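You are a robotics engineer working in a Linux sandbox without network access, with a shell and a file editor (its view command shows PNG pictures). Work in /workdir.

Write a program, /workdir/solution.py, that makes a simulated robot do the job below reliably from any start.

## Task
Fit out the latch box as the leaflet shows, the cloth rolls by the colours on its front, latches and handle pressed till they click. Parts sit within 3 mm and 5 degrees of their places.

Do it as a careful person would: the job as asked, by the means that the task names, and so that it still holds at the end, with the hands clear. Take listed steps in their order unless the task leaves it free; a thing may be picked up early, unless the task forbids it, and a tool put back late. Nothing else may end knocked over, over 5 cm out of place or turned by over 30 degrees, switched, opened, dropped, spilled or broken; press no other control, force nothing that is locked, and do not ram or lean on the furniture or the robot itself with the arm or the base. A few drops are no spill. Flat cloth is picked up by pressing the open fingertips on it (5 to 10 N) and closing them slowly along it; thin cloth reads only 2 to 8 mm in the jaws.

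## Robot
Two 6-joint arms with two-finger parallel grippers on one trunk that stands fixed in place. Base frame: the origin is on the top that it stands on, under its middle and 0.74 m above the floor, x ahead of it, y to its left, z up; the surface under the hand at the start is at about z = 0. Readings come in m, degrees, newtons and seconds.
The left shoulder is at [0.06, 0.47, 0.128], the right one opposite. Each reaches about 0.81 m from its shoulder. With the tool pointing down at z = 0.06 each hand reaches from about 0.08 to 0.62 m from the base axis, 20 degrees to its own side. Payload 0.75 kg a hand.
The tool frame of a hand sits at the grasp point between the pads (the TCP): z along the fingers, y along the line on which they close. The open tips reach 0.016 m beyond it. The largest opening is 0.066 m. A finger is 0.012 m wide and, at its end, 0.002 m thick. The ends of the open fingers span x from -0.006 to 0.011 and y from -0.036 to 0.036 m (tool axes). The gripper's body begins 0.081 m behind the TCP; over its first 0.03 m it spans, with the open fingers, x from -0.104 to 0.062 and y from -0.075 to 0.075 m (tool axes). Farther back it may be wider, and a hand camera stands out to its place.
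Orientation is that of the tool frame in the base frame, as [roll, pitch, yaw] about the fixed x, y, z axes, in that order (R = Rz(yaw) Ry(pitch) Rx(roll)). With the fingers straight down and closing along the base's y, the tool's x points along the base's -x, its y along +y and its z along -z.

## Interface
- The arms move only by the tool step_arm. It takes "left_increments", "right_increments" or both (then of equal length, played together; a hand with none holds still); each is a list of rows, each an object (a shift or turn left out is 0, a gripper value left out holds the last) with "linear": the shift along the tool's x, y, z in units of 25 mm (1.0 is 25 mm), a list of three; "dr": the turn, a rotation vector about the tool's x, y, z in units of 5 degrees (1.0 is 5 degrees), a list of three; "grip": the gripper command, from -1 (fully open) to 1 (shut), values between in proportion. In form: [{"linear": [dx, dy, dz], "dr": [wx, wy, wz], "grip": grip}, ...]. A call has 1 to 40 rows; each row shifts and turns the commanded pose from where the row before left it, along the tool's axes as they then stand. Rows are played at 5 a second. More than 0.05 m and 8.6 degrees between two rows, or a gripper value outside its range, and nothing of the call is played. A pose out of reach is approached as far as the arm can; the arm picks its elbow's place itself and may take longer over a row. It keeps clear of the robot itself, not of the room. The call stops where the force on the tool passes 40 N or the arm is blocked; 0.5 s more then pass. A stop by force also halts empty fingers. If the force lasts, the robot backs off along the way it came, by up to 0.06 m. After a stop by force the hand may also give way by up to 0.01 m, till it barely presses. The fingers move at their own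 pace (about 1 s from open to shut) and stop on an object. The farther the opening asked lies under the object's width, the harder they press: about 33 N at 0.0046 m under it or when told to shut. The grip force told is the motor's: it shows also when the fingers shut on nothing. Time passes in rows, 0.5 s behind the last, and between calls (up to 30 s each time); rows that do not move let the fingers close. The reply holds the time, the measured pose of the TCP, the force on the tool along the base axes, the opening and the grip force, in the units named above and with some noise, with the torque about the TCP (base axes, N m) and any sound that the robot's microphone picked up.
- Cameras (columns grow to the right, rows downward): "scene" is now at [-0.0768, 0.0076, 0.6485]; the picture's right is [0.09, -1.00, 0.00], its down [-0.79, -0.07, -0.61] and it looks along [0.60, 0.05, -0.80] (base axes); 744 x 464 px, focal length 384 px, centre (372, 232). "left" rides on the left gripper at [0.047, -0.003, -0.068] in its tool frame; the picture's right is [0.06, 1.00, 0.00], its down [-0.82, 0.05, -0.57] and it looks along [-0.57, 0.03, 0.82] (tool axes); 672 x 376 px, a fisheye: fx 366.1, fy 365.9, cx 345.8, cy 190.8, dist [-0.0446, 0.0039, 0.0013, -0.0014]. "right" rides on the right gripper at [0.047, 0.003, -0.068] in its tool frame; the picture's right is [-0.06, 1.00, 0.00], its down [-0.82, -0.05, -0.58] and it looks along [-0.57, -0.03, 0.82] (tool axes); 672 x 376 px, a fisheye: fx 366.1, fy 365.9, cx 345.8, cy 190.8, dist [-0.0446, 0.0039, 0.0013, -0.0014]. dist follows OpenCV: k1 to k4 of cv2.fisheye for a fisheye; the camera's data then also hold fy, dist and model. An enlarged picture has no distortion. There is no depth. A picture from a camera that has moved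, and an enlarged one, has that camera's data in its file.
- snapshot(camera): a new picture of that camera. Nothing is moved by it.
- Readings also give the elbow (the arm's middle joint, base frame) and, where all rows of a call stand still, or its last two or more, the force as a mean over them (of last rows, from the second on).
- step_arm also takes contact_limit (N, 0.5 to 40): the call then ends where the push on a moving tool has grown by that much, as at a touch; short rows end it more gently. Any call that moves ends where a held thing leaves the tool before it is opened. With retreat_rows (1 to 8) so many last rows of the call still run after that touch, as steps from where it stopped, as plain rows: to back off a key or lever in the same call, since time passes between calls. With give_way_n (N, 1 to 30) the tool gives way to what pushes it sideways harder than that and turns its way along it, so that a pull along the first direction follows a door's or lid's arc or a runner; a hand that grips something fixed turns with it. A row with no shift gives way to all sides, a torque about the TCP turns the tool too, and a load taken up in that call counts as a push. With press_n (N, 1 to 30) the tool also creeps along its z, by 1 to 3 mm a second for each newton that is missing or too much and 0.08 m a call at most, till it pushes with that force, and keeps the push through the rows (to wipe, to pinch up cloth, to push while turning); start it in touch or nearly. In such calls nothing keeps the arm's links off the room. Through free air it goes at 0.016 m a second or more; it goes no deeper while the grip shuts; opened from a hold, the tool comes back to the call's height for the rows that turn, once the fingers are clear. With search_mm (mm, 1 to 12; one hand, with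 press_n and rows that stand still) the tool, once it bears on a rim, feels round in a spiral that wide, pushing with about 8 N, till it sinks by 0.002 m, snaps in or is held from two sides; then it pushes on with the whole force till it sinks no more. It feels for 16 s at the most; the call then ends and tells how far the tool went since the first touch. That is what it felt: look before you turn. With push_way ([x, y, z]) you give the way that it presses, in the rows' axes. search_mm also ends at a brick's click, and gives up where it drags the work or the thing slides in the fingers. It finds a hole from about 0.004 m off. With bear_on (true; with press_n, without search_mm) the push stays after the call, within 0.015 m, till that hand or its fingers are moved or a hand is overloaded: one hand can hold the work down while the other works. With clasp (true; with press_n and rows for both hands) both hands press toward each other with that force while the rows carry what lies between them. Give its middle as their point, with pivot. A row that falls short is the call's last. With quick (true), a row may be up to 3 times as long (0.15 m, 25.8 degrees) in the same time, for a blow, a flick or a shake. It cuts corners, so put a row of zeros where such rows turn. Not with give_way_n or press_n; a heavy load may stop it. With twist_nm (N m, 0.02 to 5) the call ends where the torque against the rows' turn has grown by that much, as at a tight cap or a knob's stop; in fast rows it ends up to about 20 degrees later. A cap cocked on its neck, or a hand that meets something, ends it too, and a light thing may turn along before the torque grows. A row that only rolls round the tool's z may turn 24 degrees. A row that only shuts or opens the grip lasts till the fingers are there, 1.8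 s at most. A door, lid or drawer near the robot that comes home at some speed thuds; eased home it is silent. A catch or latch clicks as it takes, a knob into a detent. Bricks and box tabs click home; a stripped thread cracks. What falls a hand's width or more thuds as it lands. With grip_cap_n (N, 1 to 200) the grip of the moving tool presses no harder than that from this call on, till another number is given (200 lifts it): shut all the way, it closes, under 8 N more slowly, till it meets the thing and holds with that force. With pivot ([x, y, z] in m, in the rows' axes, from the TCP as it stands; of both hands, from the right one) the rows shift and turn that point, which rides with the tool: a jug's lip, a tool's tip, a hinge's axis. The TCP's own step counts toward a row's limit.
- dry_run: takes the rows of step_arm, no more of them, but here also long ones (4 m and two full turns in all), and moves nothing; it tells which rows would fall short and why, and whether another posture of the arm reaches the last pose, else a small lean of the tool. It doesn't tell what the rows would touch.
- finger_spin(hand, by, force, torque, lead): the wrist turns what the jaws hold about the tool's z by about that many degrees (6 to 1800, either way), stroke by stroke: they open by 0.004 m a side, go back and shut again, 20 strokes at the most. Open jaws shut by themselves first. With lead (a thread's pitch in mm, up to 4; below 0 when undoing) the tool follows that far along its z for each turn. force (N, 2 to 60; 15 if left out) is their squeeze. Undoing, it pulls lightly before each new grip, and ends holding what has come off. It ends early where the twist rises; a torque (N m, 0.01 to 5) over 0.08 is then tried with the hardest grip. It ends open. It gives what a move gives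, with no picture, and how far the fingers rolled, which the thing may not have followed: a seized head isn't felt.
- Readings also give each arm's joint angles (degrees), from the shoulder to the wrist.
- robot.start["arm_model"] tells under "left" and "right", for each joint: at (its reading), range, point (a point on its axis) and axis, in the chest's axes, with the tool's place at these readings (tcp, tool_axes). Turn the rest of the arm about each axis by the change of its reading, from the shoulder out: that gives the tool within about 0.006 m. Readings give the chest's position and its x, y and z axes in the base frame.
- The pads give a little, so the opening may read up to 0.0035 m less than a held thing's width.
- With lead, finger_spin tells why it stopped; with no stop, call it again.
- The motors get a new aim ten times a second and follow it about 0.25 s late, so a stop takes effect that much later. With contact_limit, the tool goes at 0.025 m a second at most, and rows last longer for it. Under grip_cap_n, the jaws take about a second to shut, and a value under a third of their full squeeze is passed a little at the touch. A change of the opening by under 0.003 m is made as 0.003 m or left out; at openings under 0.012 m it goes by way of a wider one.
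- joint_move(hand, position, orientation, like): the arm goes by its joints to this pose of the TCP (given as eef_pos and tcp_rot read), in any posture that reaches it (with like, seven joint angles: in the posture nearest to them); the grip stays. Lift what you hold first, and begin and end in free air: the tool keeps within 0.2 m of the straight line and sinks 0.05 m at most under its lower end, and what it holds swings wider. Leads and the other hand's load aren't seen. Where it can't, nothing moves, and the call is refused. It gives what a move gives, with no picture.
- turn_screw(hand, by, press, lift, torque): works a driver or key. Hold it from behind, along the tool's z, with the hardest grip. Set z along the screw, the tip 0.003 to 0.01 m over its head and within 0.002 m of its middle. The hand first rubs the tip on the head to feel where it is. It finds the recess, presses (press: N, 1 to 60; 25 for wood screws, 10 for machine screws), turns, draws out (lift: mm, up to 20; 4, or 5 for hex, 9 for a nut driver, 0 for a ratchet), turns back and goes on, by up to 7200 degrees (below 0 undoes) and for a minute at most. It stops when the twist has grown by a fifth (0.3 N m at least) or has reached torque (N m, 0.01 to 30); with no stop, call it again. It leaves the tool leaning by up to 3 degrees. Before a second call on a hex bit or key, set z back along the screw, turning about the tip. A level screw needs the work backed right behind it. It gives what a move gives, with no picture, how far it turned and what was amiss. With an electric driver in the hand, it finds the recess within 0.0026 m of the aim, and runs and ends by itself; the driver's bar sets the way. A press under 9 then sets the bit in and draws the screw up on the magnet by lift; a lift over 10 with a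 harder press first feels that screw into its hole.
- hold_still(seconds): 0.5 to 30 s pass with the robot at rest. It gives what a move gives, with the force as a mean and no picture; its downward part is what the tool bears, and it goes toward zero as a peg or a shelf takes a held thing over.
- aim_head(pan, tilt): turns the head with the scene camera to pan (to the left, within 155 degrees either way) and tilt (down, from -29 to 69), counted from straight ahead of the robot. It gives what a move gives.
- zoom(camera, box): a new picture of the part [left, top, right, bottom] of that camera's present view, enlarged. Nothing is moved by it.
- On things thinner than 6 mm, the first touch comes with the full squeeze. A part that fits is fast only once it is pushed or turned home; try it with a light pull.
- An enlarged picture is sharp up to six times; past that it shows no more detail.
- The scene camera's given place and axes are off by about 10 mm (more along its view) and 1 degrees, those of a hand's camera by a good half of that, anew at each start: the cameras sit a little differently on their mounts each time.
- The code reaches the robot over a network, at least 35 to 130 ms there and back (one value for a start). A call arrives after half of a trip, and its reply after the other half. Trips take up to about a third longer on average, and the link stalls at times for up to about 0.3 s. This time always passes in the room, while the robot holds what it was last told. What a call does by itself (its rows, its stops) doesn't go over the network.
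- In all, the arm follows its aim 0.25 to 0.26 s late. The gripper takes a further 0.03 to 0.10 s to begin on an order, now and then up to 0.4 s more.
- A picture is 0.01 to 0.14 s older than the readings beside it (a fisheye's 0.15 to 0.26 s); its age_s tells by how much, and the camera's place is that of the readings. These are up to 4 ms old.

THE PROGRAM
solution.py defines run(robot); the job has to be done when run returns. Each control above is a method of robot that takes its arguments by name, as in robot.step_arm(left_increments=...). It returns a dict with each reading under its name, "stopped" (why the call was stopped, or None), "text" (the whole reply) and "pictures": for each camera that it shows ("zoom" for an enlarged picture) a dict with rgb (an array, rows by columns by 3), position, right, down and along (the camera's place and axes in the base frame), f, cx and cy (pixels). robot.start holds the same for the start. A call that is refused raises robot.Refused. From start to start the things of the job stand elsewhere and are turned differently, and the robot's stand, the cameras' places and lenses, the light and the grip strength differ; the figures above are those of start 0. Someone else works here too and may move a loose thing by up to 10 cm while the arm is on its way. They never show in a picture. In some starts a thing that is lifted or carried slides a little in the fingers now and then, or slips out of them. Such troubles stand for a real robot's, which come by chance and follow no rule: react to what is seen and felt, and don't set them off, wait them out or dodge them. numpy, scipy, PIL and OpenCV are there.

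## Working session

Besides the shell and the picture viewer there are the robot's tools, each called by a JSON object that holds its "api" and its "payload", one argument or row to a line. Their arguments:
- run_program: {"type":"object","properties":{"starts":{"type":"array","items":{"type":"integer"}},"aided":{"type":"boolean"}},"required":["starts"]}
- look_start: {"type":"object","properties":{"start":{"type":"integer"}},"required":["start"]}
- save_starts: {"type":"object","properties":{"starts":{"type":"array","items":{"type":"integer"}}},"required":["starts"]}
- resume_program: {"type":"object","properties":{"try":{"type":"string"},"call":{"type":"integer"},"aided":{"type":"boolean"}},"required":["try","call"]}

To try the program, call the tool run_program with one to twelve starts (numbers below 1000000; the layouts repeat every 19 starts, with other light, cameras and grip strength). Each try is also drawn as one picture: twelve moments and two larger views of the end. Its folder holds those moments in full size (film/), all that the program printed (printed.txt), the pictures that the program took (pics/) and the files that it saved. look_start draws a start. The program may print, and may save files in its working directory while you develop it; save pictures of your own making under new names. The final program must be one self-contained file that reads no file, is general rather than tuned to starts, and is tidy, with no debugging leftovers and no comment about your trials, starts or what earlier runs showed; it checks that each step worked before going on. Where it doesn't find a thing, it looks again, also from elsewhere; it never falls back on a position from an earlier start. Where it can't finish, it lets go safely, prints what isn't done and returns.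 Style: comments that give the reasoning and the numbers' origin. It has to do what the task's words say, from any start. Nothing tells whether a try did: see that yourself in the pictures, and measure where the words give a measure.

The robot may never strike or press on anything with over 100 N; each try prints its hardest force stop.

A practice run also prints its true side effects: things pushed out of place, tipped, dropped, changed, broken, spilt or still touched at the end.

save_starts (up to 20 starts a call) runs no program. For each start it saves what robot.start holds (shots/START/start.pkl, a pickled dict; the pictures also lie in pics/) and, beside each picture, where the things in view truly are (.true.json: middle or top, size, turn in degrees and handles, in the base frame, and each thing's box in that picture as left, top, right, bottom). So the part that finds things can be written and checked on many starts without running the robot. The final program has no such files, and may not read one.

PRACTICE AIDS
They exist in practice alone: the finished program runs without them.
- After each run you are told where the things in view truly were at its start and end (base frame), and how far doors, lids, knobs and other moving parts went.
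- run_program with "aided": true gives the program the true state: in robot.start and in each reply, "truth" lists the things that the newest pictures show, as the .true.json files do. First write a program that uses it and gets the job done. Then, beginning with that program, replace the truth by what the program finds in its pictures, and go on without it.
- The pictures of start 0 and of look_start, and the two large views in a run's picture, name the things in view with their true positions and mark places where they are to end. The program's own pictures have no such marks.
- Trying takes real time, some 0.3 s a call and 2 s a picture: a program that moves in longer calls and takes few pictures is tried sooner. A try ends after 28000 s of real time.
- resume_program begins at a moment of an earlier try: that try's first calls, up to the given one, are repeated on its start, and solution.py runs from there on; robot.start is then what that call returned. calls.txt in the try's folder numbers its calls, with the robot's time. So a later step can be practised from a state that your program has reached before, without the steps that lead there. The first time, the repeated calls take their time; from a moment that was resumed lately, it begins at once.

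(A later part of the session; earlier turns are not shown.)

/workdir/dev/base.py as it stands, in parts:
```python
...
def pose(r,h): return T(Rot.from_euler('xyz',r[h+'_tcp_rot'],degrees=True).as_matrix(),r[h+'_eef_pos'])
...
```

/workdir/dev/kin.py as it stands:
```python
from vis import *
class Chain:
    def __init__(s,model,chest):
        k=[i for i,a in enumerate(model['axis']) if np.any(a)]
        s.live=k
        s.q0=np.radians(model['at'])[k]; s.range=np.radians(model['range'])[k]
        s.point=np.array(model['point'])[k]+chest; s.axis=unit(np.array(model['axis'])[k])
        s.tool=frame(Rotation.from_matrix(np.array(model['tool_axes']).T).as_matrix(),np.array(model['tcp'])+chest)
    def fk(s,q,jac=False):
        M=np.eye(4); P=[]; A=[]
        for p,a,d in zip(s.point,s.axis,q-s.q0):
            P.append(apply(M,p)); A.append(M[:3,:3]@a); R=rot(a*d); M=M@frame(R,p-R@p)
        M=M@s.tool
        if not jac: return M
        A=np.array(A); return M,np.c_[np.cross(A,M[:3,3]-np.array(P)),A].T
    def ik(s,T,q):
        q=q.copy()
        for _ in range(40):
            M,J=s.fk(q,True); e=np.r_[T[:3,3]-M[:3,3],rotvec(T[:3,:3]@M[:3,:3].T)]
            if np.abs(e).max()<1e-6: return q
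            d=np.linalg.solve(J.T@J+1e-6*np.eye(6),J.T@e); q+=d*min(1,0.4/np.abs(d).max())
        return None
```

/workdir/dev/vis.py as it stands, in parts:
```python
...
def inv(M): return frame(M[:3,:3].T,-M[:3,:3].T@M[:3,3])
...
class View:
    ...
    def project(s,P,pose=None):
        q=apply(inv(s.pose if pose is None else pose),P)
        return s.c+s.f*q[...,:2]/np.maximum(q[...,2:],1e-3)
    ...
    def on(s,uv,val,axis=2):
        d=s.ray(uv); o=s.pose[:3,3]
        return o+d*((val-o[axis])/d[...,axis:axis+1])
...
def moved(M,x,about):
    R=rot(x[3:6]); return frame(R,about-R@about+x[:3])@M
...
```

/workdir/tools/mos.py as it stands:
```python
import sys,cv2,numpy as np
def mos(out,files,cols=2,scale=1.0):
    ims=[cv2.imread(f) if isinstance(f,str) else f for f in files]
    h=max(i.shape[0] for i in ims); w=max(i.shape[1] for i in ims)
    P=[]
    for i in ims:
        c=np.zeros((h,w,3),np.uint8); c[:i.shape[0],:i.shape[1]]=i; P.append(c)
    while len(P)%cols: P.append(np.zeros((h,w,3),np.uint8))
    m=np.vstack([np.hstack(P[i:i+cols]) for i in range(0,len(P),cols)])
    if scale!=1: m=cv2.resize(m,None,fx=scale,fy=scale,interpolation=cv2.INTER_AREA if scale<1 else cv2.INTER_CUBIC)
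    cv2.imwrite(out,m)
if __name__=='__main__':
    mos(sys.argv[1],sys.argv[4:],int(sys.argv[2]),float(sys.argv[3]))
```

```bash
cd /workdir; python3 - <<'E'
import sys; sys.path[:0]=['/workdir/tools']
from mos import mos; import cv2,numpy as np,pickle
ims=[]
for n in['gright-1','gright-0.3','gright0.4','gright1']:
    im=cv2.imread(f'runs/006_start0/{n}.png'); p=pickle.load(open(f'runs/006_start0/{n}.pkl','rb')); print(p['f'],p['cx'],p['cy'],p['read']['right_opening'])
    ims.append((255*(im/255.)**0.5).astype(np.uint8))
mos('/tmp/m1.png',ims,2)
E
```

```text
343.7 335.4 340.8 0.0657
343.7 335.4 340.8 0.0431
343.7 335.4 340.8 0.0201
343.7 335.4 340.8 0.0
```

View /tmp/m1.png

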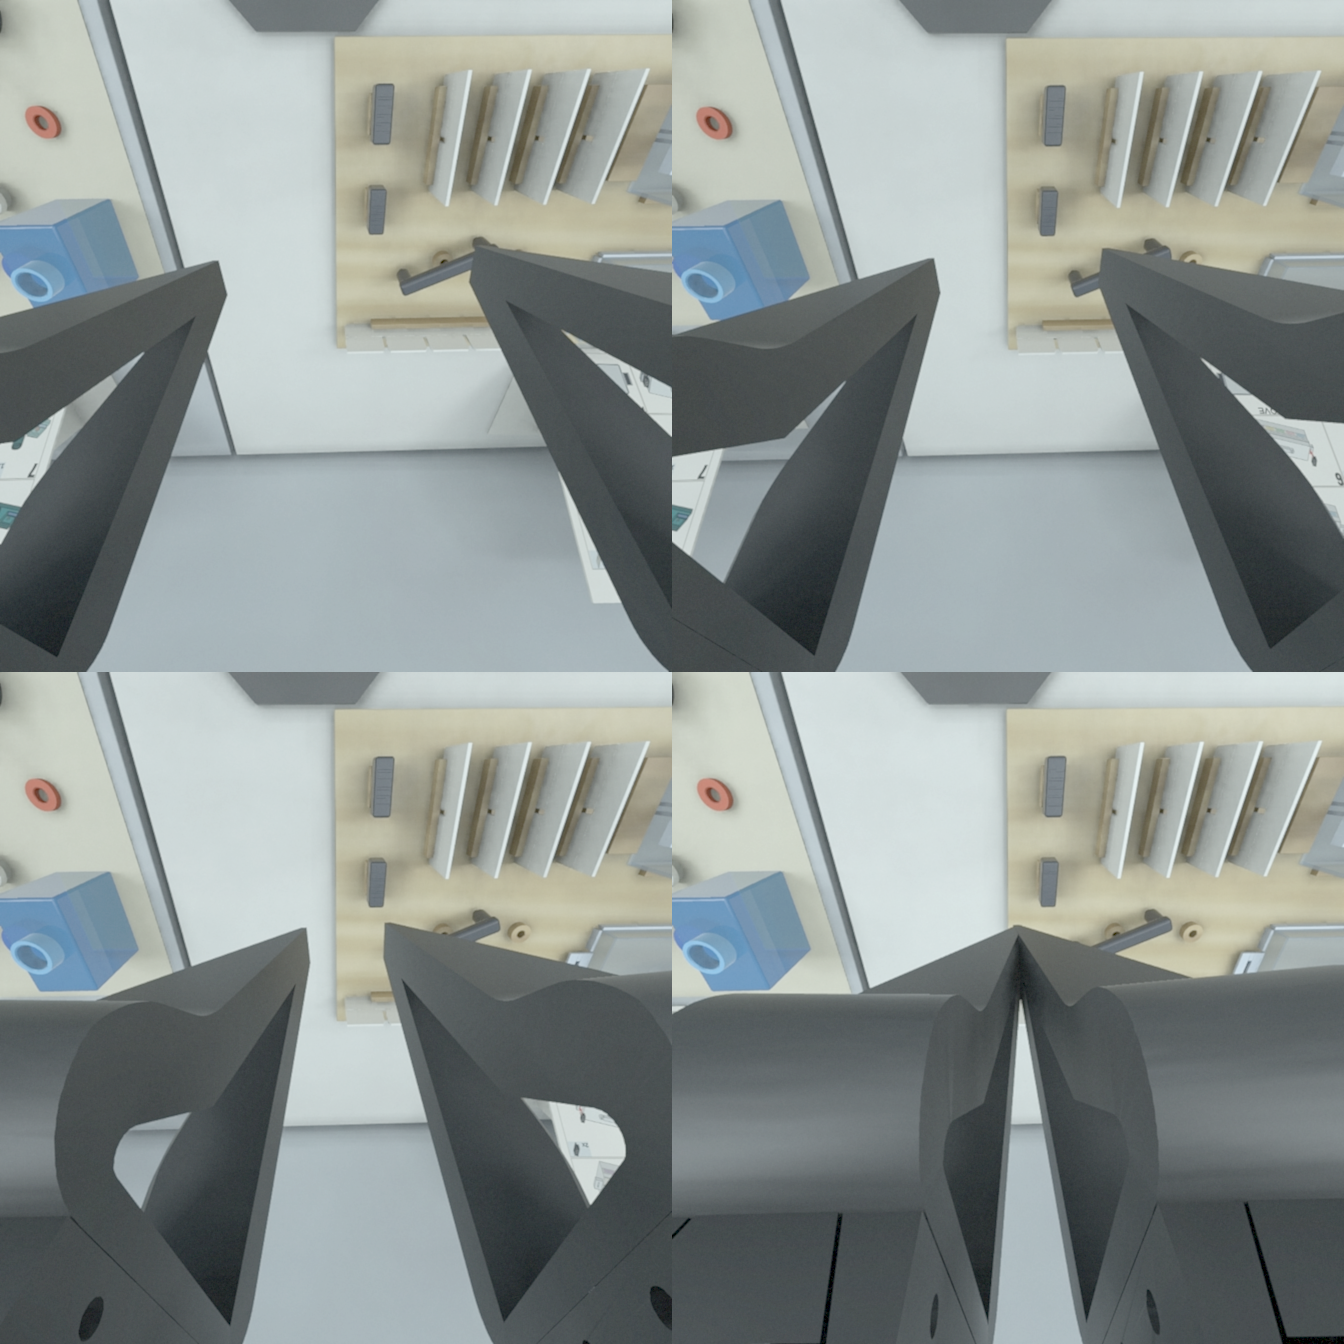

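```bash
cd /workdir; cat > /tmp/fing.py <<'E'
import os; os.environ['OPENBLAS_NUM_THREADS']='1'
import sys; sys.path[:0]=['/workdir/dev','/workdir/tools']
from kit import *; from base import pose; import pickle; from mos import mos
from scipy.optimize import least_squares
np.set_printoptions(precision=2,suppress=True,linewidth=200)
V={}
for s in(0,4,10,14):
  for h in('right','left'):
    for g in(-1,-0.3,0.4,1):
        p=pickle.load(open(f'runs/006_start{s}/g{h}{g}.pkl','rb')); v=View(p); v.pose=inv(pose(p['read'],h))@v.given; v.open=p['read'][h+'_opening']; v.nom=v.pose.copy(); V[s,h,g]=v
obs={'A':[(-1,-1,217,261),(-.3,-1,261,259),(.4,-1,305,256),(-1,1,476,248),(-.3,1,432,250),(.4,1,386,251)],
'B':[(-1,-1,226,294),(-.3,-1,267,292),(.4,-1,309,291),(-1,1,470,282),(-.3,1,429,284),(.4,1,385,287)],
'C':[(-1,-1,195,317),(-.3,-1,245,315),(.4,-1,294,313),(-1,1,507,302),(-.3,1,455,305),(.4,1,403,308)],
'D':[(-1,-1,57,656),(-.3,-1,143,654),(.4,-1,231,652),(-.3,1,598,648),(.4,1,505,650),(1,-1,317,650),(1,1,415,649)],
'K':[(.4,-1,150,330),(.4,1,585,310),(1,-1,276,324),(1,1,428,316)],
'N':[(-.3,-1,100,347),(.4,-1,205,344),(-.3,1,622,322),(.4,1,500,328),(1,-1,312,337),(1,1,398,334)]}
def res(x):
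    r=[]
    for k,(n,o) in enumerate(obs.items()):
        for g,sg,u,w in o:
            v=V[0,'right',g]; P=x[6+3*k:9+3*k]*[1,sg,1]+[0,sg*v.open/2,0]
            r+=list(v.project(P,moved(v.nom,x[:6],v.nom[:3,3]))-[u,w])
    return np.r_[r,x[:6]/np.array([1e-5,.006,1e-5,.01,1e-4,.01])]
s=least_squares(res,np.r_[np.zeros(6),np.tile([0,0,-.01],len(obs))]); print(s.x[:6]*1e3,np.abs(s.fun).mean()); print(dict(zip(obs,s.x[6:].reshape(-1,3)*1e3)))
print(V[0,'right',1].nom, V[4,'right',1].nom-V[0,'right',1].nom, V[0,'left',1].nom)
m0=s.x[:6]; X=s.x[6:].reshape(-1,3)
v=V[0,'right',-1]; v.pose=moved(v.nom,m0,v.nom[:3,3])
# far inner edge end, outer near edge end
print(v.on([105,640],-v.open/2-0.003,1)*1e3, v.on([0,312],-.03,2)*1e3, v.on([0,312],-.02,2)*1e3)
v=V[0,'right',1]; v.pose=moved(v.nom,m0,v.nom[:3,3]); print(v.on([188,321],-.03,2)*1e3,v.on([188,321],-.02,2)*1e3)
E
python3 /tmp/fing.py
```

```text
[ 0.   -3.12 -0.    2.74 -0.   -2.24] 1.3062859109902225
{'A': array([14.29,  0.44, 17.05]), 'B': array([ 4.75,  0.4 , 16.68]), 'C': array([ 8.01,  2.24, -0.72]), 'D': array([ -8.18,   6.24, -55.56]), 'K': array([ 34.16,   5.31, -47.58]), 'N': array([ 27.92,   4.32, -40.15])}
[[-0.06 -0.82 -0.57  0.05]
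 [ 1.   -0.05 -0.03  0.  ]
 [-0.   -0.57  0.82 -0.07]
 [ 0.    0.    0.    1.  ]] [[-0. -0.  0. -0.]
 [-0. -0.  0.  0.]
 [-0.  0.  0.  0.]
 [ 0.  0.  0.  0.]] [[ 0.06 -0.82 -0.57  0.05]
 [ 1.    0.05  0.04 -0.  ]
 [-0.   -0.57  0.82 -0.07]
 [ 0.    0.    0.    1.  ]]
[-12.2  -35.85 -53.1 ] [ 26.98 -45.   -30.  ] [ 21.75 -56.61 -20.  ]
[ 24.2  -21.36 -30.  ] [ 18.28 -26.75 -20.  ]
```

```bash
cd /workdir; ls; ls dev runs tools; wc -l dev/*.py; cat dev/base.py; cat solution.py
```

```text
dev
pics
runs
shots
solution.py
start0
tools
dev:
__pycache__
ba.pkl
ba.py
ba2.py
base.py
kin.py
kit.py
loc.pkl
loc2.pkl
loc2.py
vis.py

runs:
002_start1
003_start0
004_start0
005_start0
005_start10
005_start12
005_start5
006_start0
006_start10
006_start14
006_start4

tools:
mos.py
   41 dev/ba.py
   60 dev/ba2.py
   39 dev/base.py
   22 dev/kin.py
   72 dev/kit.py
   18 dev/loc2.py
  162 dev/vis.py
  414 total
import numpy as np, cv2, pickle, time, os
from scipy.spatial.transform import Rotation as Rot
np.set_printoptions(precision=4,suppress=True,linewidth=200)
def T(R=np.eye(3),p=(0,0,0)):
    M=np.eye(4); M[:3,:3]=R; M[:3,3]=p; return M
def rv(v): return Rot.from_rotvec(v).as_matrix()
def logR(R): return Rot.from_matrix(R).as_rotvec()
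def pose(r,h): return T(Rot.from_euler('xyz',r[h+'_tcp_rot'],degrees=True).as_matrix(),r[h+'_eef_pos'])
DOWN=np.diag([-1.,1,-1])
def down(yaw=0,lean=0,side=0):
    return rv([0,0,np.radians(yaw)])@DOWN@rv([0,np.radians(lean),0])@rv([np.radians(side),0,0])
def rows(A,B,step=0.03,ang=6,n=None):
    w=logR(A[:3,:3].T@B[:3,:3]); d=B[:3,3]-A[:3,3]
    n=n or max(1,int(np.ceil(max(np.linalg.norm(d)/step,np.degrees(np.linalg.norm(w))/ang))))
    out=[]
    for i in range(n):
        R=A[:3,:3]@rv(w*i/n)
        out.append({'linear':list(R.T@d/n/0.025),'dr':list(np.degrees(w)/n/5)})
    return out
class Dev:
    def __init__(s,robot):
        s.rb=robot; s.r=robot.start; s.cmd={h:pose(s.r,h) for h in('left','right')}; s.n=0
    def go(s,h,p,R=None,**k):
        B=T(s.cmd[h][:3,:3] if R is None else R,p)
        rr=rows(s.cmd[h],B,**k)
        for i in range(0,len(rr),40):
            s.r=s.rb.step_arm(**{h+'_increments':rr[i:i+40]})
            if s.r['stopped']: print('stopped',s.r['stopped'])
        s.cmd[h]=B
        return s.r
    def err(s,h):
        P=pose(s.r,h); C=s.cmd[h]
        return (P[:3,3]-C[:3,3])*1000, np.degrees(logR(P[:3,:3]@C[:3,:3].T))
    def shot(s,cam,name,box=None):
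        r=s.rb.snapshot(camera=cam) if box is None else s.rb.zoom(camera=cam,box=box)
        p=dict(r['pictures'][cam if box is None else 'zoom']); p['cam']=cam; p['box']=box
        p['read']={k:v for k,v in s.r.items() if k not in('pictures','text')}
        cv2.imwrite(name+'.png',p['rgb'][...,::-1]); pickle.dump(p,open(name+'.pkl','wb'))
        return p
import sys,os
os.environ['OPENBLAS_NUM_THREADS']='1'
sys.path.insert(0,'/workdir/dev')
from base import *
from kin import Chain
def run(robot):
    D=Dev(robot); rng=np.random.default_rng(int(robot.start['pictures']['scene']['f']*10)); log=[]
    o=[t for t in robot.start['truth'] if t['name']=='long divider'][0]['centre'][1]+0.311
    C={h:Chain(robot.start['arm_model'][h],np.array([0,0,0.128])) for h in('left','right')}
    def go(h,P,R):
        D.go(h,P,R); log.append((h,D.cmd[h].copy(),{k:v for k,v in D.r.items() if k not in('pictures','truth')}))
    go('left',[0.25,0.45,0.33],down()); go('right',[0.25,-0.5,0.33],down())
    D.shot('scene','s_all',[100,100,644,440])
    i=0
    for h,sg in(('right',-1),('left',1)):
        n=0
        while n<16:
            P=np.array([rng.uniform(0.2,0.4),o+(rng.uniform(-0.38,0.05) if sg<0 else rng.uniform(-0.05,0.2)),rng.uniform(0.16,0.22)])
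            R=down(-sg*rng.uniform(-20,100),rng.uniform(-35,10),rng.uniform(-8,8))
            rr=rows(D.cmd[h],T(R,P))
            q=C[h].ik(T(R,P),C[h].q0)
            if q is None or q[2]<0.6 or (q<C[h].range[:,0]+.1).any() or (q>C[h].range[:,1]-.1).any(): continue
            t=robot.dry_run(**{h+'_increments':rr})
            if any('short' in k for k in t): print(t['text']); continue
            go(h,P,R); D.shot(h,'h%02d'%i,[96,0,596,376]); i+=1; n+=1
            if n in(5,11):
                for k in range(8):
                    go(h,P+rng.normal(0,0.004,3),rv(rng.normal(0,0.02,3))@R); D.shot(h,'h%02d'%i,[96,0,596,376]); i+=1
            if n==8:
                for k in range(25): go(h,P+rng.normal(0,0.003,3),rv(rng.normal(0,0.015,3))@R)
                for k in range(5):
                    D.r=robot.hold_still(seconds=2); log.append((h,D.cmd[h].copy(),{k:v for k,v in D.r.items() if k not in('pictures','truth')}))
        go(h,[0.25,sg*0.45,0.33],down())
        for g in(-0.3,0.4,1,-1):
            D.r=robot.step_arm(**{h+'_increments':[{'grip':g}]}); D.shot(h,f'g{h}{g}',[96,0,596,376])
    r=robot.step_arm(right_increments=[{'linear':[-2,0,0]}]*9)
    pickle.dump((log,robot.start['arm_model'],r['text']),open('log.pkl','wb'))
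```

```bash
cd /workdir; cat dev/vis.py; cat dev/kit.py; cat dev/kin.py
```

```text
import numpy as np, cv2
from scipy.spatial.transform import Rotation
MM=1e-3
def frame(R=None,p=(0,0,0)):
    M=np.eye(4)
    if R is not None: M[:3,:3]=R
    M[:3,3]=p
    return M
def rot(v): return cv2.Rodrigues(np.asarray(v,float).reshape(3,1))[0]
def rotvec(R): return Rotation.from_matrix(R[:3,:3]).as_rotvec()
def inv(M): return frame(M[:3,:3].T,-M[:3,:3].T@M[:3,3])
def apply(M,P): return np.asarray(P,float)@M[:3,:3].T+M[:3,3]
def unit(v): return v/np.maximum(np.linalg.norm(v,axis=-1,keepdims=True),1e-12)

class Shape:
    """edges: rows of (a, b, n1, n2); smooth edges show only as outline; solids hide what is behind."""
    def __init__(s,edges=None,smooth=None,solids=(),weight=None):
        s.edges=np.zeros((0,4,3)) if edges is None else np.asarray(edges,float)
        s.smooth=np.zeros(len(s.edges),bool) if smooth is None else np.asarray(smooth,bool)
        s.weight=np.ones(len(s.edges)) if weight is None else weight
        s.solids=list(solids)
    def __add__(s,o): return Shape(np.r_[s.edges,o.edges],np.r_[s.smooth,o.smooth],s.solids+o.solids,np.r_[s.weight,o.weight])
    def __radd__(s,o): return s
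    def at(s,M):
        e=s.edges@M[:3,:3].T; e[:,:2]+=M[:3,3]
        return Shape(e,s.smooth,[p@np.linalg.inv(M) for p in s.solids],s.weight)
    def only(s,keep): return Shape(s.edges[keep],s.smooth[keep],s.solids,s.weight[keep])
    def clear(s): return Shape(s.edges,s.smooth,(),s.weight)
    def hiding(s): return Shape(solids=s.solids)
    def faint(s,w): return Shape(s.edges,s.smooth,s.solids,s.weight*w)
def prism(outline,axis,lo,hi,smooth=False,solid=True,hole=False):
    """outline (mm) in the two other axes, in cyclic order after `axis`."""
    P=np.asarray(outline,float)*MM; lo,hi=min(lo,hi)*MM,max(lo,hi)*MM
    Q=np.roll(P,-1,0)
    if (P[:,0]*Q[:,1]-P[:,1]*Q[:,0]).sum()<0: P=P[::-1]; Q=np.roll(P,-1,0)
    N=unit(np.c_[Q[:,1]-P[:,1],P[:,0]-Q[:,0]])*(-1 if hole else 1)
    def up(A,h): return np.roll(np.c_[np.full(len(A),h),A],axis,1)
    n=up(N,0.); ax=up(N*0,1.)
    e=np.r_[np.stack([up(P,hi),up(Q,hi),n,ax],1),np.stack([up(P,lo),up(Q,lo),n,-ax],1),np.stack([up(P,lo),up(P,hi),n,np.roll(n,1,0)],1)]
    sm=np.r_[np.zeros(2*len(P),bool),np.full(len(P),smooth)]
    planes=np.r_[np.c_[n,-(n*up(P,0.)).sum(1)],[np.r_[ax[0],-hi],np.r_[-ax[0],lo]]]
    if hole: return Shape(e[:len(P)],sm[:len(P)])
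    return Shape(e,sm,[planes] if solid else [])
def rect(a0,a1,b0,b1): return [(a0,b0),(a1,b0),(a1,b1),(a0,b1)]
def block(x0,x1,y0,y1,z0,z1,**k): return prism(rect(x0,x1,y0,y1),2,z0,z1,**k)
def circle(x,y,r,n=24):
    a=np.arange(n)*2*np.pi/n; r=r*(1+1/np.cos(np.pi/n))/2
    return np.c_[x+r*np.cos(a),y+r*np.sin(a)]
def cylinder(x,y,r,z0,z1,**k): return prism(circle(x,y,r),2,z0,z1,smooth=True,**k)
def shift(x=0,y=0,z=0,yaw=0): return frame(rot([0,0,np.radians(yaw)]),np.array([x,y,z])*MM)

class View:
    def __init__(s,pic):
        s.rgb=pic['rgb']; s.f=pic['f']; s.c=np.array([pic['cx'],pic['cy']])-0.5
        s.size=np.array(s.rgb.shape[1::-1])
        s.given=frame(Rotation.from_matrix(np.c_[pic['right'],pic['down'],pic['along']]).as_matrix(),pic['position'])
        s.pose=s.given.copy(); s.mask=None
        s.img=cv2.GaussianBlur(s.rgb.astype(np.float32),(0,0),0.7)
        s._maps={}
    def project(s,P,pose=None):
        q=apply(inv(s.pose if pose is None else pose),P)
        return s.c+s.f*q[...,:2]/np.maximum(q[...,2:],1e-3)
    def ray(s,uv):
        uv=np.asarray(uv,float)
        return np.concatenate([(uv-s.c)/s.f,np.ones(uv.shape[:-1]+(1,))],-1)@s.pose[:3,:3].T
    def on(s,uv,val,axis=2):
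        d=s.ray(uv); o=s.pose[:3,3]
        return o+d*((val-o[axis])/d[...,axis:axis+1])
    def maps(s,scale):
        if scale not in s._maps:
            im=s.img if scale==1 else cv2.resize(s.img,None,fx=1/scale,fy=1/scale,interpolation=cv2.INTER_AREA)
            im=np.log(im+20)
            gx,gy=cv2.Sobel(im,cv2.CV_32F,1,0,scale=1/8),cv2.Sobel(im,cv2.CV_32F,0,1,scale=1/8)
            xx,xy,yy=(gx*gx).sum(2),(gx*gy).sum(2),(gy*gy).sum(2)
            g=np.sqrt(xx+yy); ang=0.5*np.arctan2(2*xy,xx-yy)
            st=g/(g+0.05); st=st*np.clip(g/np.maximum(cv2.dilate(g,np.ones((3,3),np.uint8)),1e-6),0,1)**2
            out=[]
            for k in range(8):
                m=st*np.cos(ang-np.float32(k*np.pi/8))**8
                m=cv2.GaussianBlur(cv2.dilate(m,np.ones((2,2),np.uint8))*0+m,(0,0),1.0)*2.5
                out.append(m)
            s._maps[scale]=np.stack(out)
        return s._maps[scale]

def hidden(P,eye,solids,slack=0.0006):
    out=np.zeros(len(P),bool); D=P-eye
    for pl in solids:
        a=pl[:,:3]@eye+pl[:,3]+slack*0.3; b=D@pl[:,:3].T
        t=-a/np.where(np.abs(b)<1e-12,1e-12,b)
        t0=np.where(b<0,t,0).max(1); t1=np.where(b>=0,t,1).min(1)
        out|=(t0<np.minimum(t1,1))
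    return out
def samples(view,shape,solids=(),gap=7,margin=3):
    """visible edge points: index of edge, fraction, point, tangent"""
    e=shape.edges; eye=view.pose[:3,3]
    d=unit(eye-(e[:,0]+e[:,1])/2); f1,f2=(d*e[:,2]).sum(1),(d*e[:,3]).sum(1)
    show=np.where(shape.smooth,f1*f2<0,np.maximum(f1,f2)>0.0)
    idx=np.flatnonzero(show)
    a,b=e[idx,0],e[idx,1]
    fine=np.maximum(np.ceil(np.linalg.norm(b-a,axis=1)/0.0004),1).astype(int)
    i=np.repeat(idx,fine); n=np.repeat(fine,fine)
    t=(np.arange(len(i))-np.repeat(np.cumsum(fine)-fine,fine)+0.5)/n
    D=e[i,1]-e[i,0]; P=e[i,0]+t[:,None]*D
    q=apply(inv(view.pose),P); uv=view.project(P)
    step=np.linalg.norm(view.project(P+D/n[:,None])-uv,axis=1)
    ok=(q[:,2]>0.02)&(uv>margin).all(1)&(uv<view.size-1-margin).all(1)
    run=np.floor(np.cumsum(step*ok)/gap); ok&=np.diff(run,prepend=0)>0
    i,t,P,D,uv=i[ok],t[ok],P[ok],D[ok],uv[ok]
    ok=~hidden(P,eye,list(shape.solids)+list(solids))
    if view.mask is not None: ok&=~view.mask[np.rint(uv[:,1]).astype(int),np.rint(uv[:,0]).astype(int)]
    return i[ok],t[ok],P[ok],unit(D[ok])
def normals(view,P,D):
    uv=view.project(P); t=unit(view.project(P+D*1e-4)-uv)
    return uv,np.c_[-t[:,1],t[:,0]]
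def profiles(view,uv,n,reach):
    """edge strength along each normal, at half-pixel steps"""
    d=np.arange(-reach-1,reach+1.01,0.5); t=np.c_[n[:,1],-n[:,0]]
    acc=0
    for o in(-2,0,2):
        X=(uv[:,None]+n[:,None]*d[:,None]+t[:,None]*o).astype(np.float32)
        acc=acc+cv2.remap(view.img,X[...,0],X[...,1],cv2.INTER_CUBIC,borderMode=cv2.BORDER_REPLICATE)
    acc/=3
    g=np.linalg.norm(acc[:,2:]-acc[:,:-2],axis=2)/(acc.mean((1,2))[:,None]+20)
    return d[1:-1],g
def peaks(view,uv,n,reach):
    """offset and weight of the best edge near each point"""
    d,g=profiles(view,uv,n,reach)
    l,m,r=g[:,:-2],g[:,1:-1],g[:,2:]; d=d[1:-1]
    s=np.where((m>=l)&(m>r),m*m/(m*m+0.035**2)*np.exp(-0.5*(d/(0.6*reach))**2)*(m**0.25),0)
    k=s.argmax(1); j=np.arange(len(k)); l,m,r=l[j,k],m[j,k],r[j,k]
    off=d[k]+0.25*(l-r)/np.minimum(l-2*m+r,-1e-9)
    return np.clip(off,-reach,reach),np.where(s[j,k]>0,m*m/(m*m+0.05**2),0)
def moved(M,x,about):
    R=rot(x[3:6]); return frame(R,about-R@about+x[:3])@M
def jac(view,P,about):
    """pixel motion of points for a shift and a turn about a point (world axes)"""
    R=view.pose[:3,:3]; q=(P-view.pose[:3,3])@R
    A=view.f/q[:,2,None,None]*(R.T[None,:2]-(q[:,:2]/q[:,2:])[:,:,None]*R.T[None,2:])
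    return np.concatenate([A,np.cross((P-about)[:,None],A)],2)
def search(view,P,D,J,sig,w=None,rng=np.random.default_rng(0),count=1500,scales=None):
    uv,n=normals(view,P,D); k=np.rint(np.arctan2(n[:,1],n[:,0])*8/np.pi).astype(int)%8
    w=np.ones(len(P)) if w is None else w
    if len(P)>350:
        c=rng.choice(len(P),350,replace=False); uv,k,J,w=uv[c],k[c],J[c],w[c]
    J=(J*sig).astype(np.float32); w=w/w.sum()
    spread=np.sqrt((J**2).sum((1,2)).mean())
    Z=rng.standard_normal((count*2,len(sig))); Z[0]=0
    H=np.einsum('nij,nik->jk',J,J)/len(J)
    for scale in scales or [s for s in(8,8,4,4,2,2,1,1) if s<=max(2,spread/1.5)]:
        M=view.maps(scale); h,wd=M.shape[1:]
        X=((uv+0.5)/scale).astype(np.float32)[None]+(Z.astype(np.float32)@(J.reshape(-1,len(sig)).T/scale)).reshape(len(Z),-1,2)
        u=np.clip(X[...,0].astype(np.int32),0,wd-1); v=np.clip(X[...,1].astype(np.int32),0,h-1)
        S=M.ravel()[(k*h+v)*wd+u]@w-0.002*(Z**2).sum(1)
        best=Z[np.argsort(-S)[:count//25]]
        L=np.linalg.cholesky(np.linalg.inv(H*len(sig)/(1.5*scale)**2+np.eye(len(sig))*4))
        Z=np.r_[best,np.repeat(best,24,0)+rng.standard_normal((len(best)*24,len(sig)))@L.T]
    return best[0]*sig,S.max()
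def draw(view,shape,solids=(),k=1,color=(0,0,255),im=None):
    if im is None: im=cv2.resize(view.rgb[...,::-1],None,fx=k,fy=k,interpolation=cv2.INTER_CUBIC)
    i,t,P,D=samples(view,shape,solids,gap=3/k*1.3)
    for u in (view.project(P)+0.5)*k-0.5: im[int(round(u[1])),int(round(u[0]))]=color
    return im
from vis import *
G=dict(L=129.3,W=52.3,t=2.5,zr=78,tabx=23.5,taby=156,tabz=78,tabz0=66,slx=13.7,sl0=141.2,sl1=145.8,
 pitch=50.6,gap=1.9,rib=3.6,ribx=45.5,ribz=73,ribc=66,ribtip=4.8,eriby=120.5,eribz=56,eribc=50,egap=1.9,erib=3.6,
 stz0=38,stz1=55.5,sth=21.7,stp=50.6,bx0=-77,bx1=252,by=440,bz=10,
 sx0=53,sx1=63,sy=110.7,sz=18,ex=41,ey0=130,ey1=160.5,
 dx=-2,dy=-205,dp=45,dl=49,dt=1.5,dz=72,dsx=39,ds0=1.9,ds1=9,dsz=22,
 lx=213,ly=-305,ll=124.5,lsy=87,lnp=50.6,lnw=1.9,lnz=41,lnc=66,lnt=5,
 kx0=-22,kx1=58,ky=-400,ksx=15,ks0=2.3,ks1=8,ksz=24,
 rx=124,ry=-271,rp=46,rr=9.5,rh=3.8,rz=20)
def box(g):
    L,W,t=g['L'],g['W'],g['t']
    s=block(-W,W,-L,L,10,g['zr']).clear().faint(.5)+block(t-W,W-t,t-L,L-t,10,g['zr'],hole=True).faint(.5)
    half=block(-g['tabx'],g['tabx'],L,g['taby'],g['tabz0'],g['tabz'])+block(-g['slx'],g['slx'],g['sl0'],g['sl1'],0,g['tabz'],hole=True)
    def rib(a,w,c,z,sg): return [(sg*a,12),(sg*(a+w),12),(sg*(a+w),z),(sg*(a+w-0.6),z),(sg*a,c)]
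    for sg in(-1,1):
        half+=prism([(b,a) for a,b in rib(g['egap'],g['erib'],g['eribc'],g['eribz'],sg)],1,g['eriby'],L-t)
        for k in(-1.5,-.5,.5,1.5):
            half+=prism([(a+k*g['pitch'],b) for a,b in rib(g['gap'],g['rib'],g['ribc'],g['ribz'],sg)],0,g['ribx'],W-t)
    half+=block(g['sx0'],g['sx1'],-g['sy'],g['sy'],10,g['sz'])+block(-g['ex'],g['ex'],g['ey0'],g['ey1'],10,g['sz'])
    s+=half+half.at(shift(yaw=180))
    for k in range(-2,3):
        p=prism(rect(k*g['stp']-g['sth'],k*g['stp']+g['sth'],g['stz0'],g['stz1']),0,-W-.1,-W); s+=p.only(slice(4,8)).clear()
    s+=block(-W-.1,-W+.5,-127,127,g['stz0']-2,g['stz1']+2).hiding()
    return s
def short(g):
    return block(-g['dl'],g['dl'],-g['dt'],g['dt'],10,g['dz'])
def long_(g):
    o=[(-g['ll'],10),(g['ll'],10),(g['ll'],g['dz'])]
    for k in(1.5,.5,-.5,-1.5):
        y=k*g['lnp']; o+=[(y+g['lnt'],g['dz']),(y+g['lnw'],g['lnc']),(y+g['lnw'],g['lnz']),(y-g['lnw'],g['lnz']),(y-g['lnw'],g['lnc']),(y-g['lnt'],g['dz'])]
    o+=[(-g['ll'],g['dz'])]
    return prism(o,0,-g['dt'],g['dt'],solid=False)+block(-g['dt'],g['dt'],-g['ll'],g['ll'],10,g['lnc']).hiding()
def board(g):
    s=block(g['bx0'],g['bx1'],-g['by'],g['by'],0,10)
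    for sg in(-1,1):
        for k in range(4): s+=block(-g['dsx'],g['dsx'],sg*g['ds0'],sg*g['ds1'],10,g['dsz']).at(shift(g['dx'],g['dy']-k*g['dp']))
        s+=block(sg*g['ds0'],sg*g['ds1'],-g['lsy'],g['lsy'],10,g['dsz']).at(shift(g['lx'],g['ly']))
        for x in(g['kx0'],g['kx1']): s+=block(-g['ksx'],g['ksx'],sg*g['ks0'],sg*g['ks1'],10,g['ksz']).at(shift(x,g['ky']))
        s+=cylinder(g['rx'],g['ry']+sg*g['rp'],g['rr'],10,g['rz'])+cylinder(g['rx'],g['ry']+sg*g['rp'],g['rh'],10,g['rz'],hole=True)
    return s
def world(g):
    s=box(g)+board(g)+long_(g).at(shift(g['lx'],g['ly']))
    for k in range(4): s+=short(g).at(shift(g['dx'],g['dy']-k*g['dp']))
    return s
G.update(cz=45,cz0=17,skx=56,skx0=53,skz=17,sky=131,sky0=130,sky1=133,ctz0=17,ctz=22,cty=155.5,ctx=23.5,cslx=13.7,csl0=141.2,csl1=145.8,
 bbx=12,bby=34.5,bbz=59,bsp=45,bsr=11,bsh=4,bsz=59,
 hl=52,hw=7,hz0=48,hz1=58,hr=6.5,hpr=3.8,hpz=20,
 kl=21,kw=7.5,kz0=26,kz1=50,kbl=13,kbw=2)
def lid(g):
    L,W=g['L'],g['W']
    s=block(-W,W,-L,L,g['cz0'],g['cz']).clear().faint(.4)
    half=block(-g['ctx'],g['ctx'],L,g['cty'],g['ctz0'],g['ctz'])+block(-g['cslx'],g['cslx'],g['csl0'],g['csl1'],0,g['ctz'],hole=True)
    half+=block(g['skx0'],g['skx'],-g['sky'],g['sky'],10,g['skz'])
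    half+=cylinder(0,g['bsp'],g['bsr'],g['cz'],g['bsz'])+cylinder(0,g['bsp'],g['bsh'],g['cz'],g['bsz'],hole=True)
    return s+half+half.at(shift(yaw=180))+block(-g['bbx'],g['bbx'],-g['bby'],g['bby'],g['cz'],g['bbz'])
def rounded(a0,a1,b0,b1,r):
    t=np.radians(np.arange(0,91,30)); o=[]
    for k,(x,y) in enumerate([(a1-r,b1-r),(a0+r,b1-r),(a0+r,b0+r),(a1-r,b0+r)]): o+=list(np.c_[x+r*np.cos(t+k*np.pi/2),y+r*np.sin(t+k*np.pi/2)])
    return o
def soft(x0,x1,y0,y1,z0,z1,r):
    s=0; B=[(x0,x1),(y0,y1),(z0,z1)]
    for ax in range(3):
        p=prism(rounded(*B[(ax+1)%3],*B[(ax+2)%3],r),ax,B[ax][0]+r,B[ax][1]-r,smooth=True,solid=False); s+=p.only(p.smooth)
    q=r*0.3
    return s+block(x0+q,x1-q,y0+q,y1-q,z0+q,z1-q).hiding()
def latch(g):
    b=block(-g['kbl'],g['kbl'],-g['kbw'],g['kbw'],10,g['kz0']); 
    return soft(-g['kl'],g['kl'],-g['kw'],g['kw'],g['kz0'],g['kz1'],2.5)+b
def handle(g):
    s=soft(-g['hw'],g['hw'],-g['hl'],g['hl'],g['hz0'],g['hz1'],2.5)
    for sg in(-1,1): s+=cylinder(0,sg*g['bsp'],g['hr'],g['hpz'],g['hz0'])+cylinder(0,sg*g['bsp'],g['hpr'],10,g['hpz'])
    return s
from vis import *
class Chain:
    def __init__(s,model,chest):
        k=[i for i,a in enumerate(model['axis']) if np.any(a)]
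        s.live=k
        s.q0=np.radians(model['at'])[k]; s.range=np.radians(model['range'])[k]
        s.point=np.array(model['point'])[k]+chest; s.axis=unit(np.array(model['axis'])[k])
        s.tool=frame(Rotation.from_matrix(np.array(model['tool_axes']).T).as_matrix(),np.array(model['tcp'])+chest)
    def fk(s,q,jac=False):
        M=np.eye(4); P=[]; A=[]
        for p,a,d in zip(s.point,s.axis,q-s.q0):
            P.append(apply(M,p)); A.append(M[:3,:3]@a); R=rot(a*d); M=M@frame(R,p-R@p)
        M=M@s.tool
        if not jac: return M
        A=np.array(A); return M,np.c_[np.cross(A,M[:3,3]-np.array(P)),A].T
    def ik(s,T,q):
        q=q.copy()
        for _ in range(40):
            M,J=s.fk(q,True); e=np.r_[T[:3,3]-M[:3,3],rotvec(T[:3,:3]@M[:3,:3].T)]
            if np.abs(e).max()<1e-6: return q
            d=np.linalg.solve(J.T@J+1e-6*np.eye(6),J.T@e); q+=d*min(1,0.4/np.abs(d).max())
        return None
```

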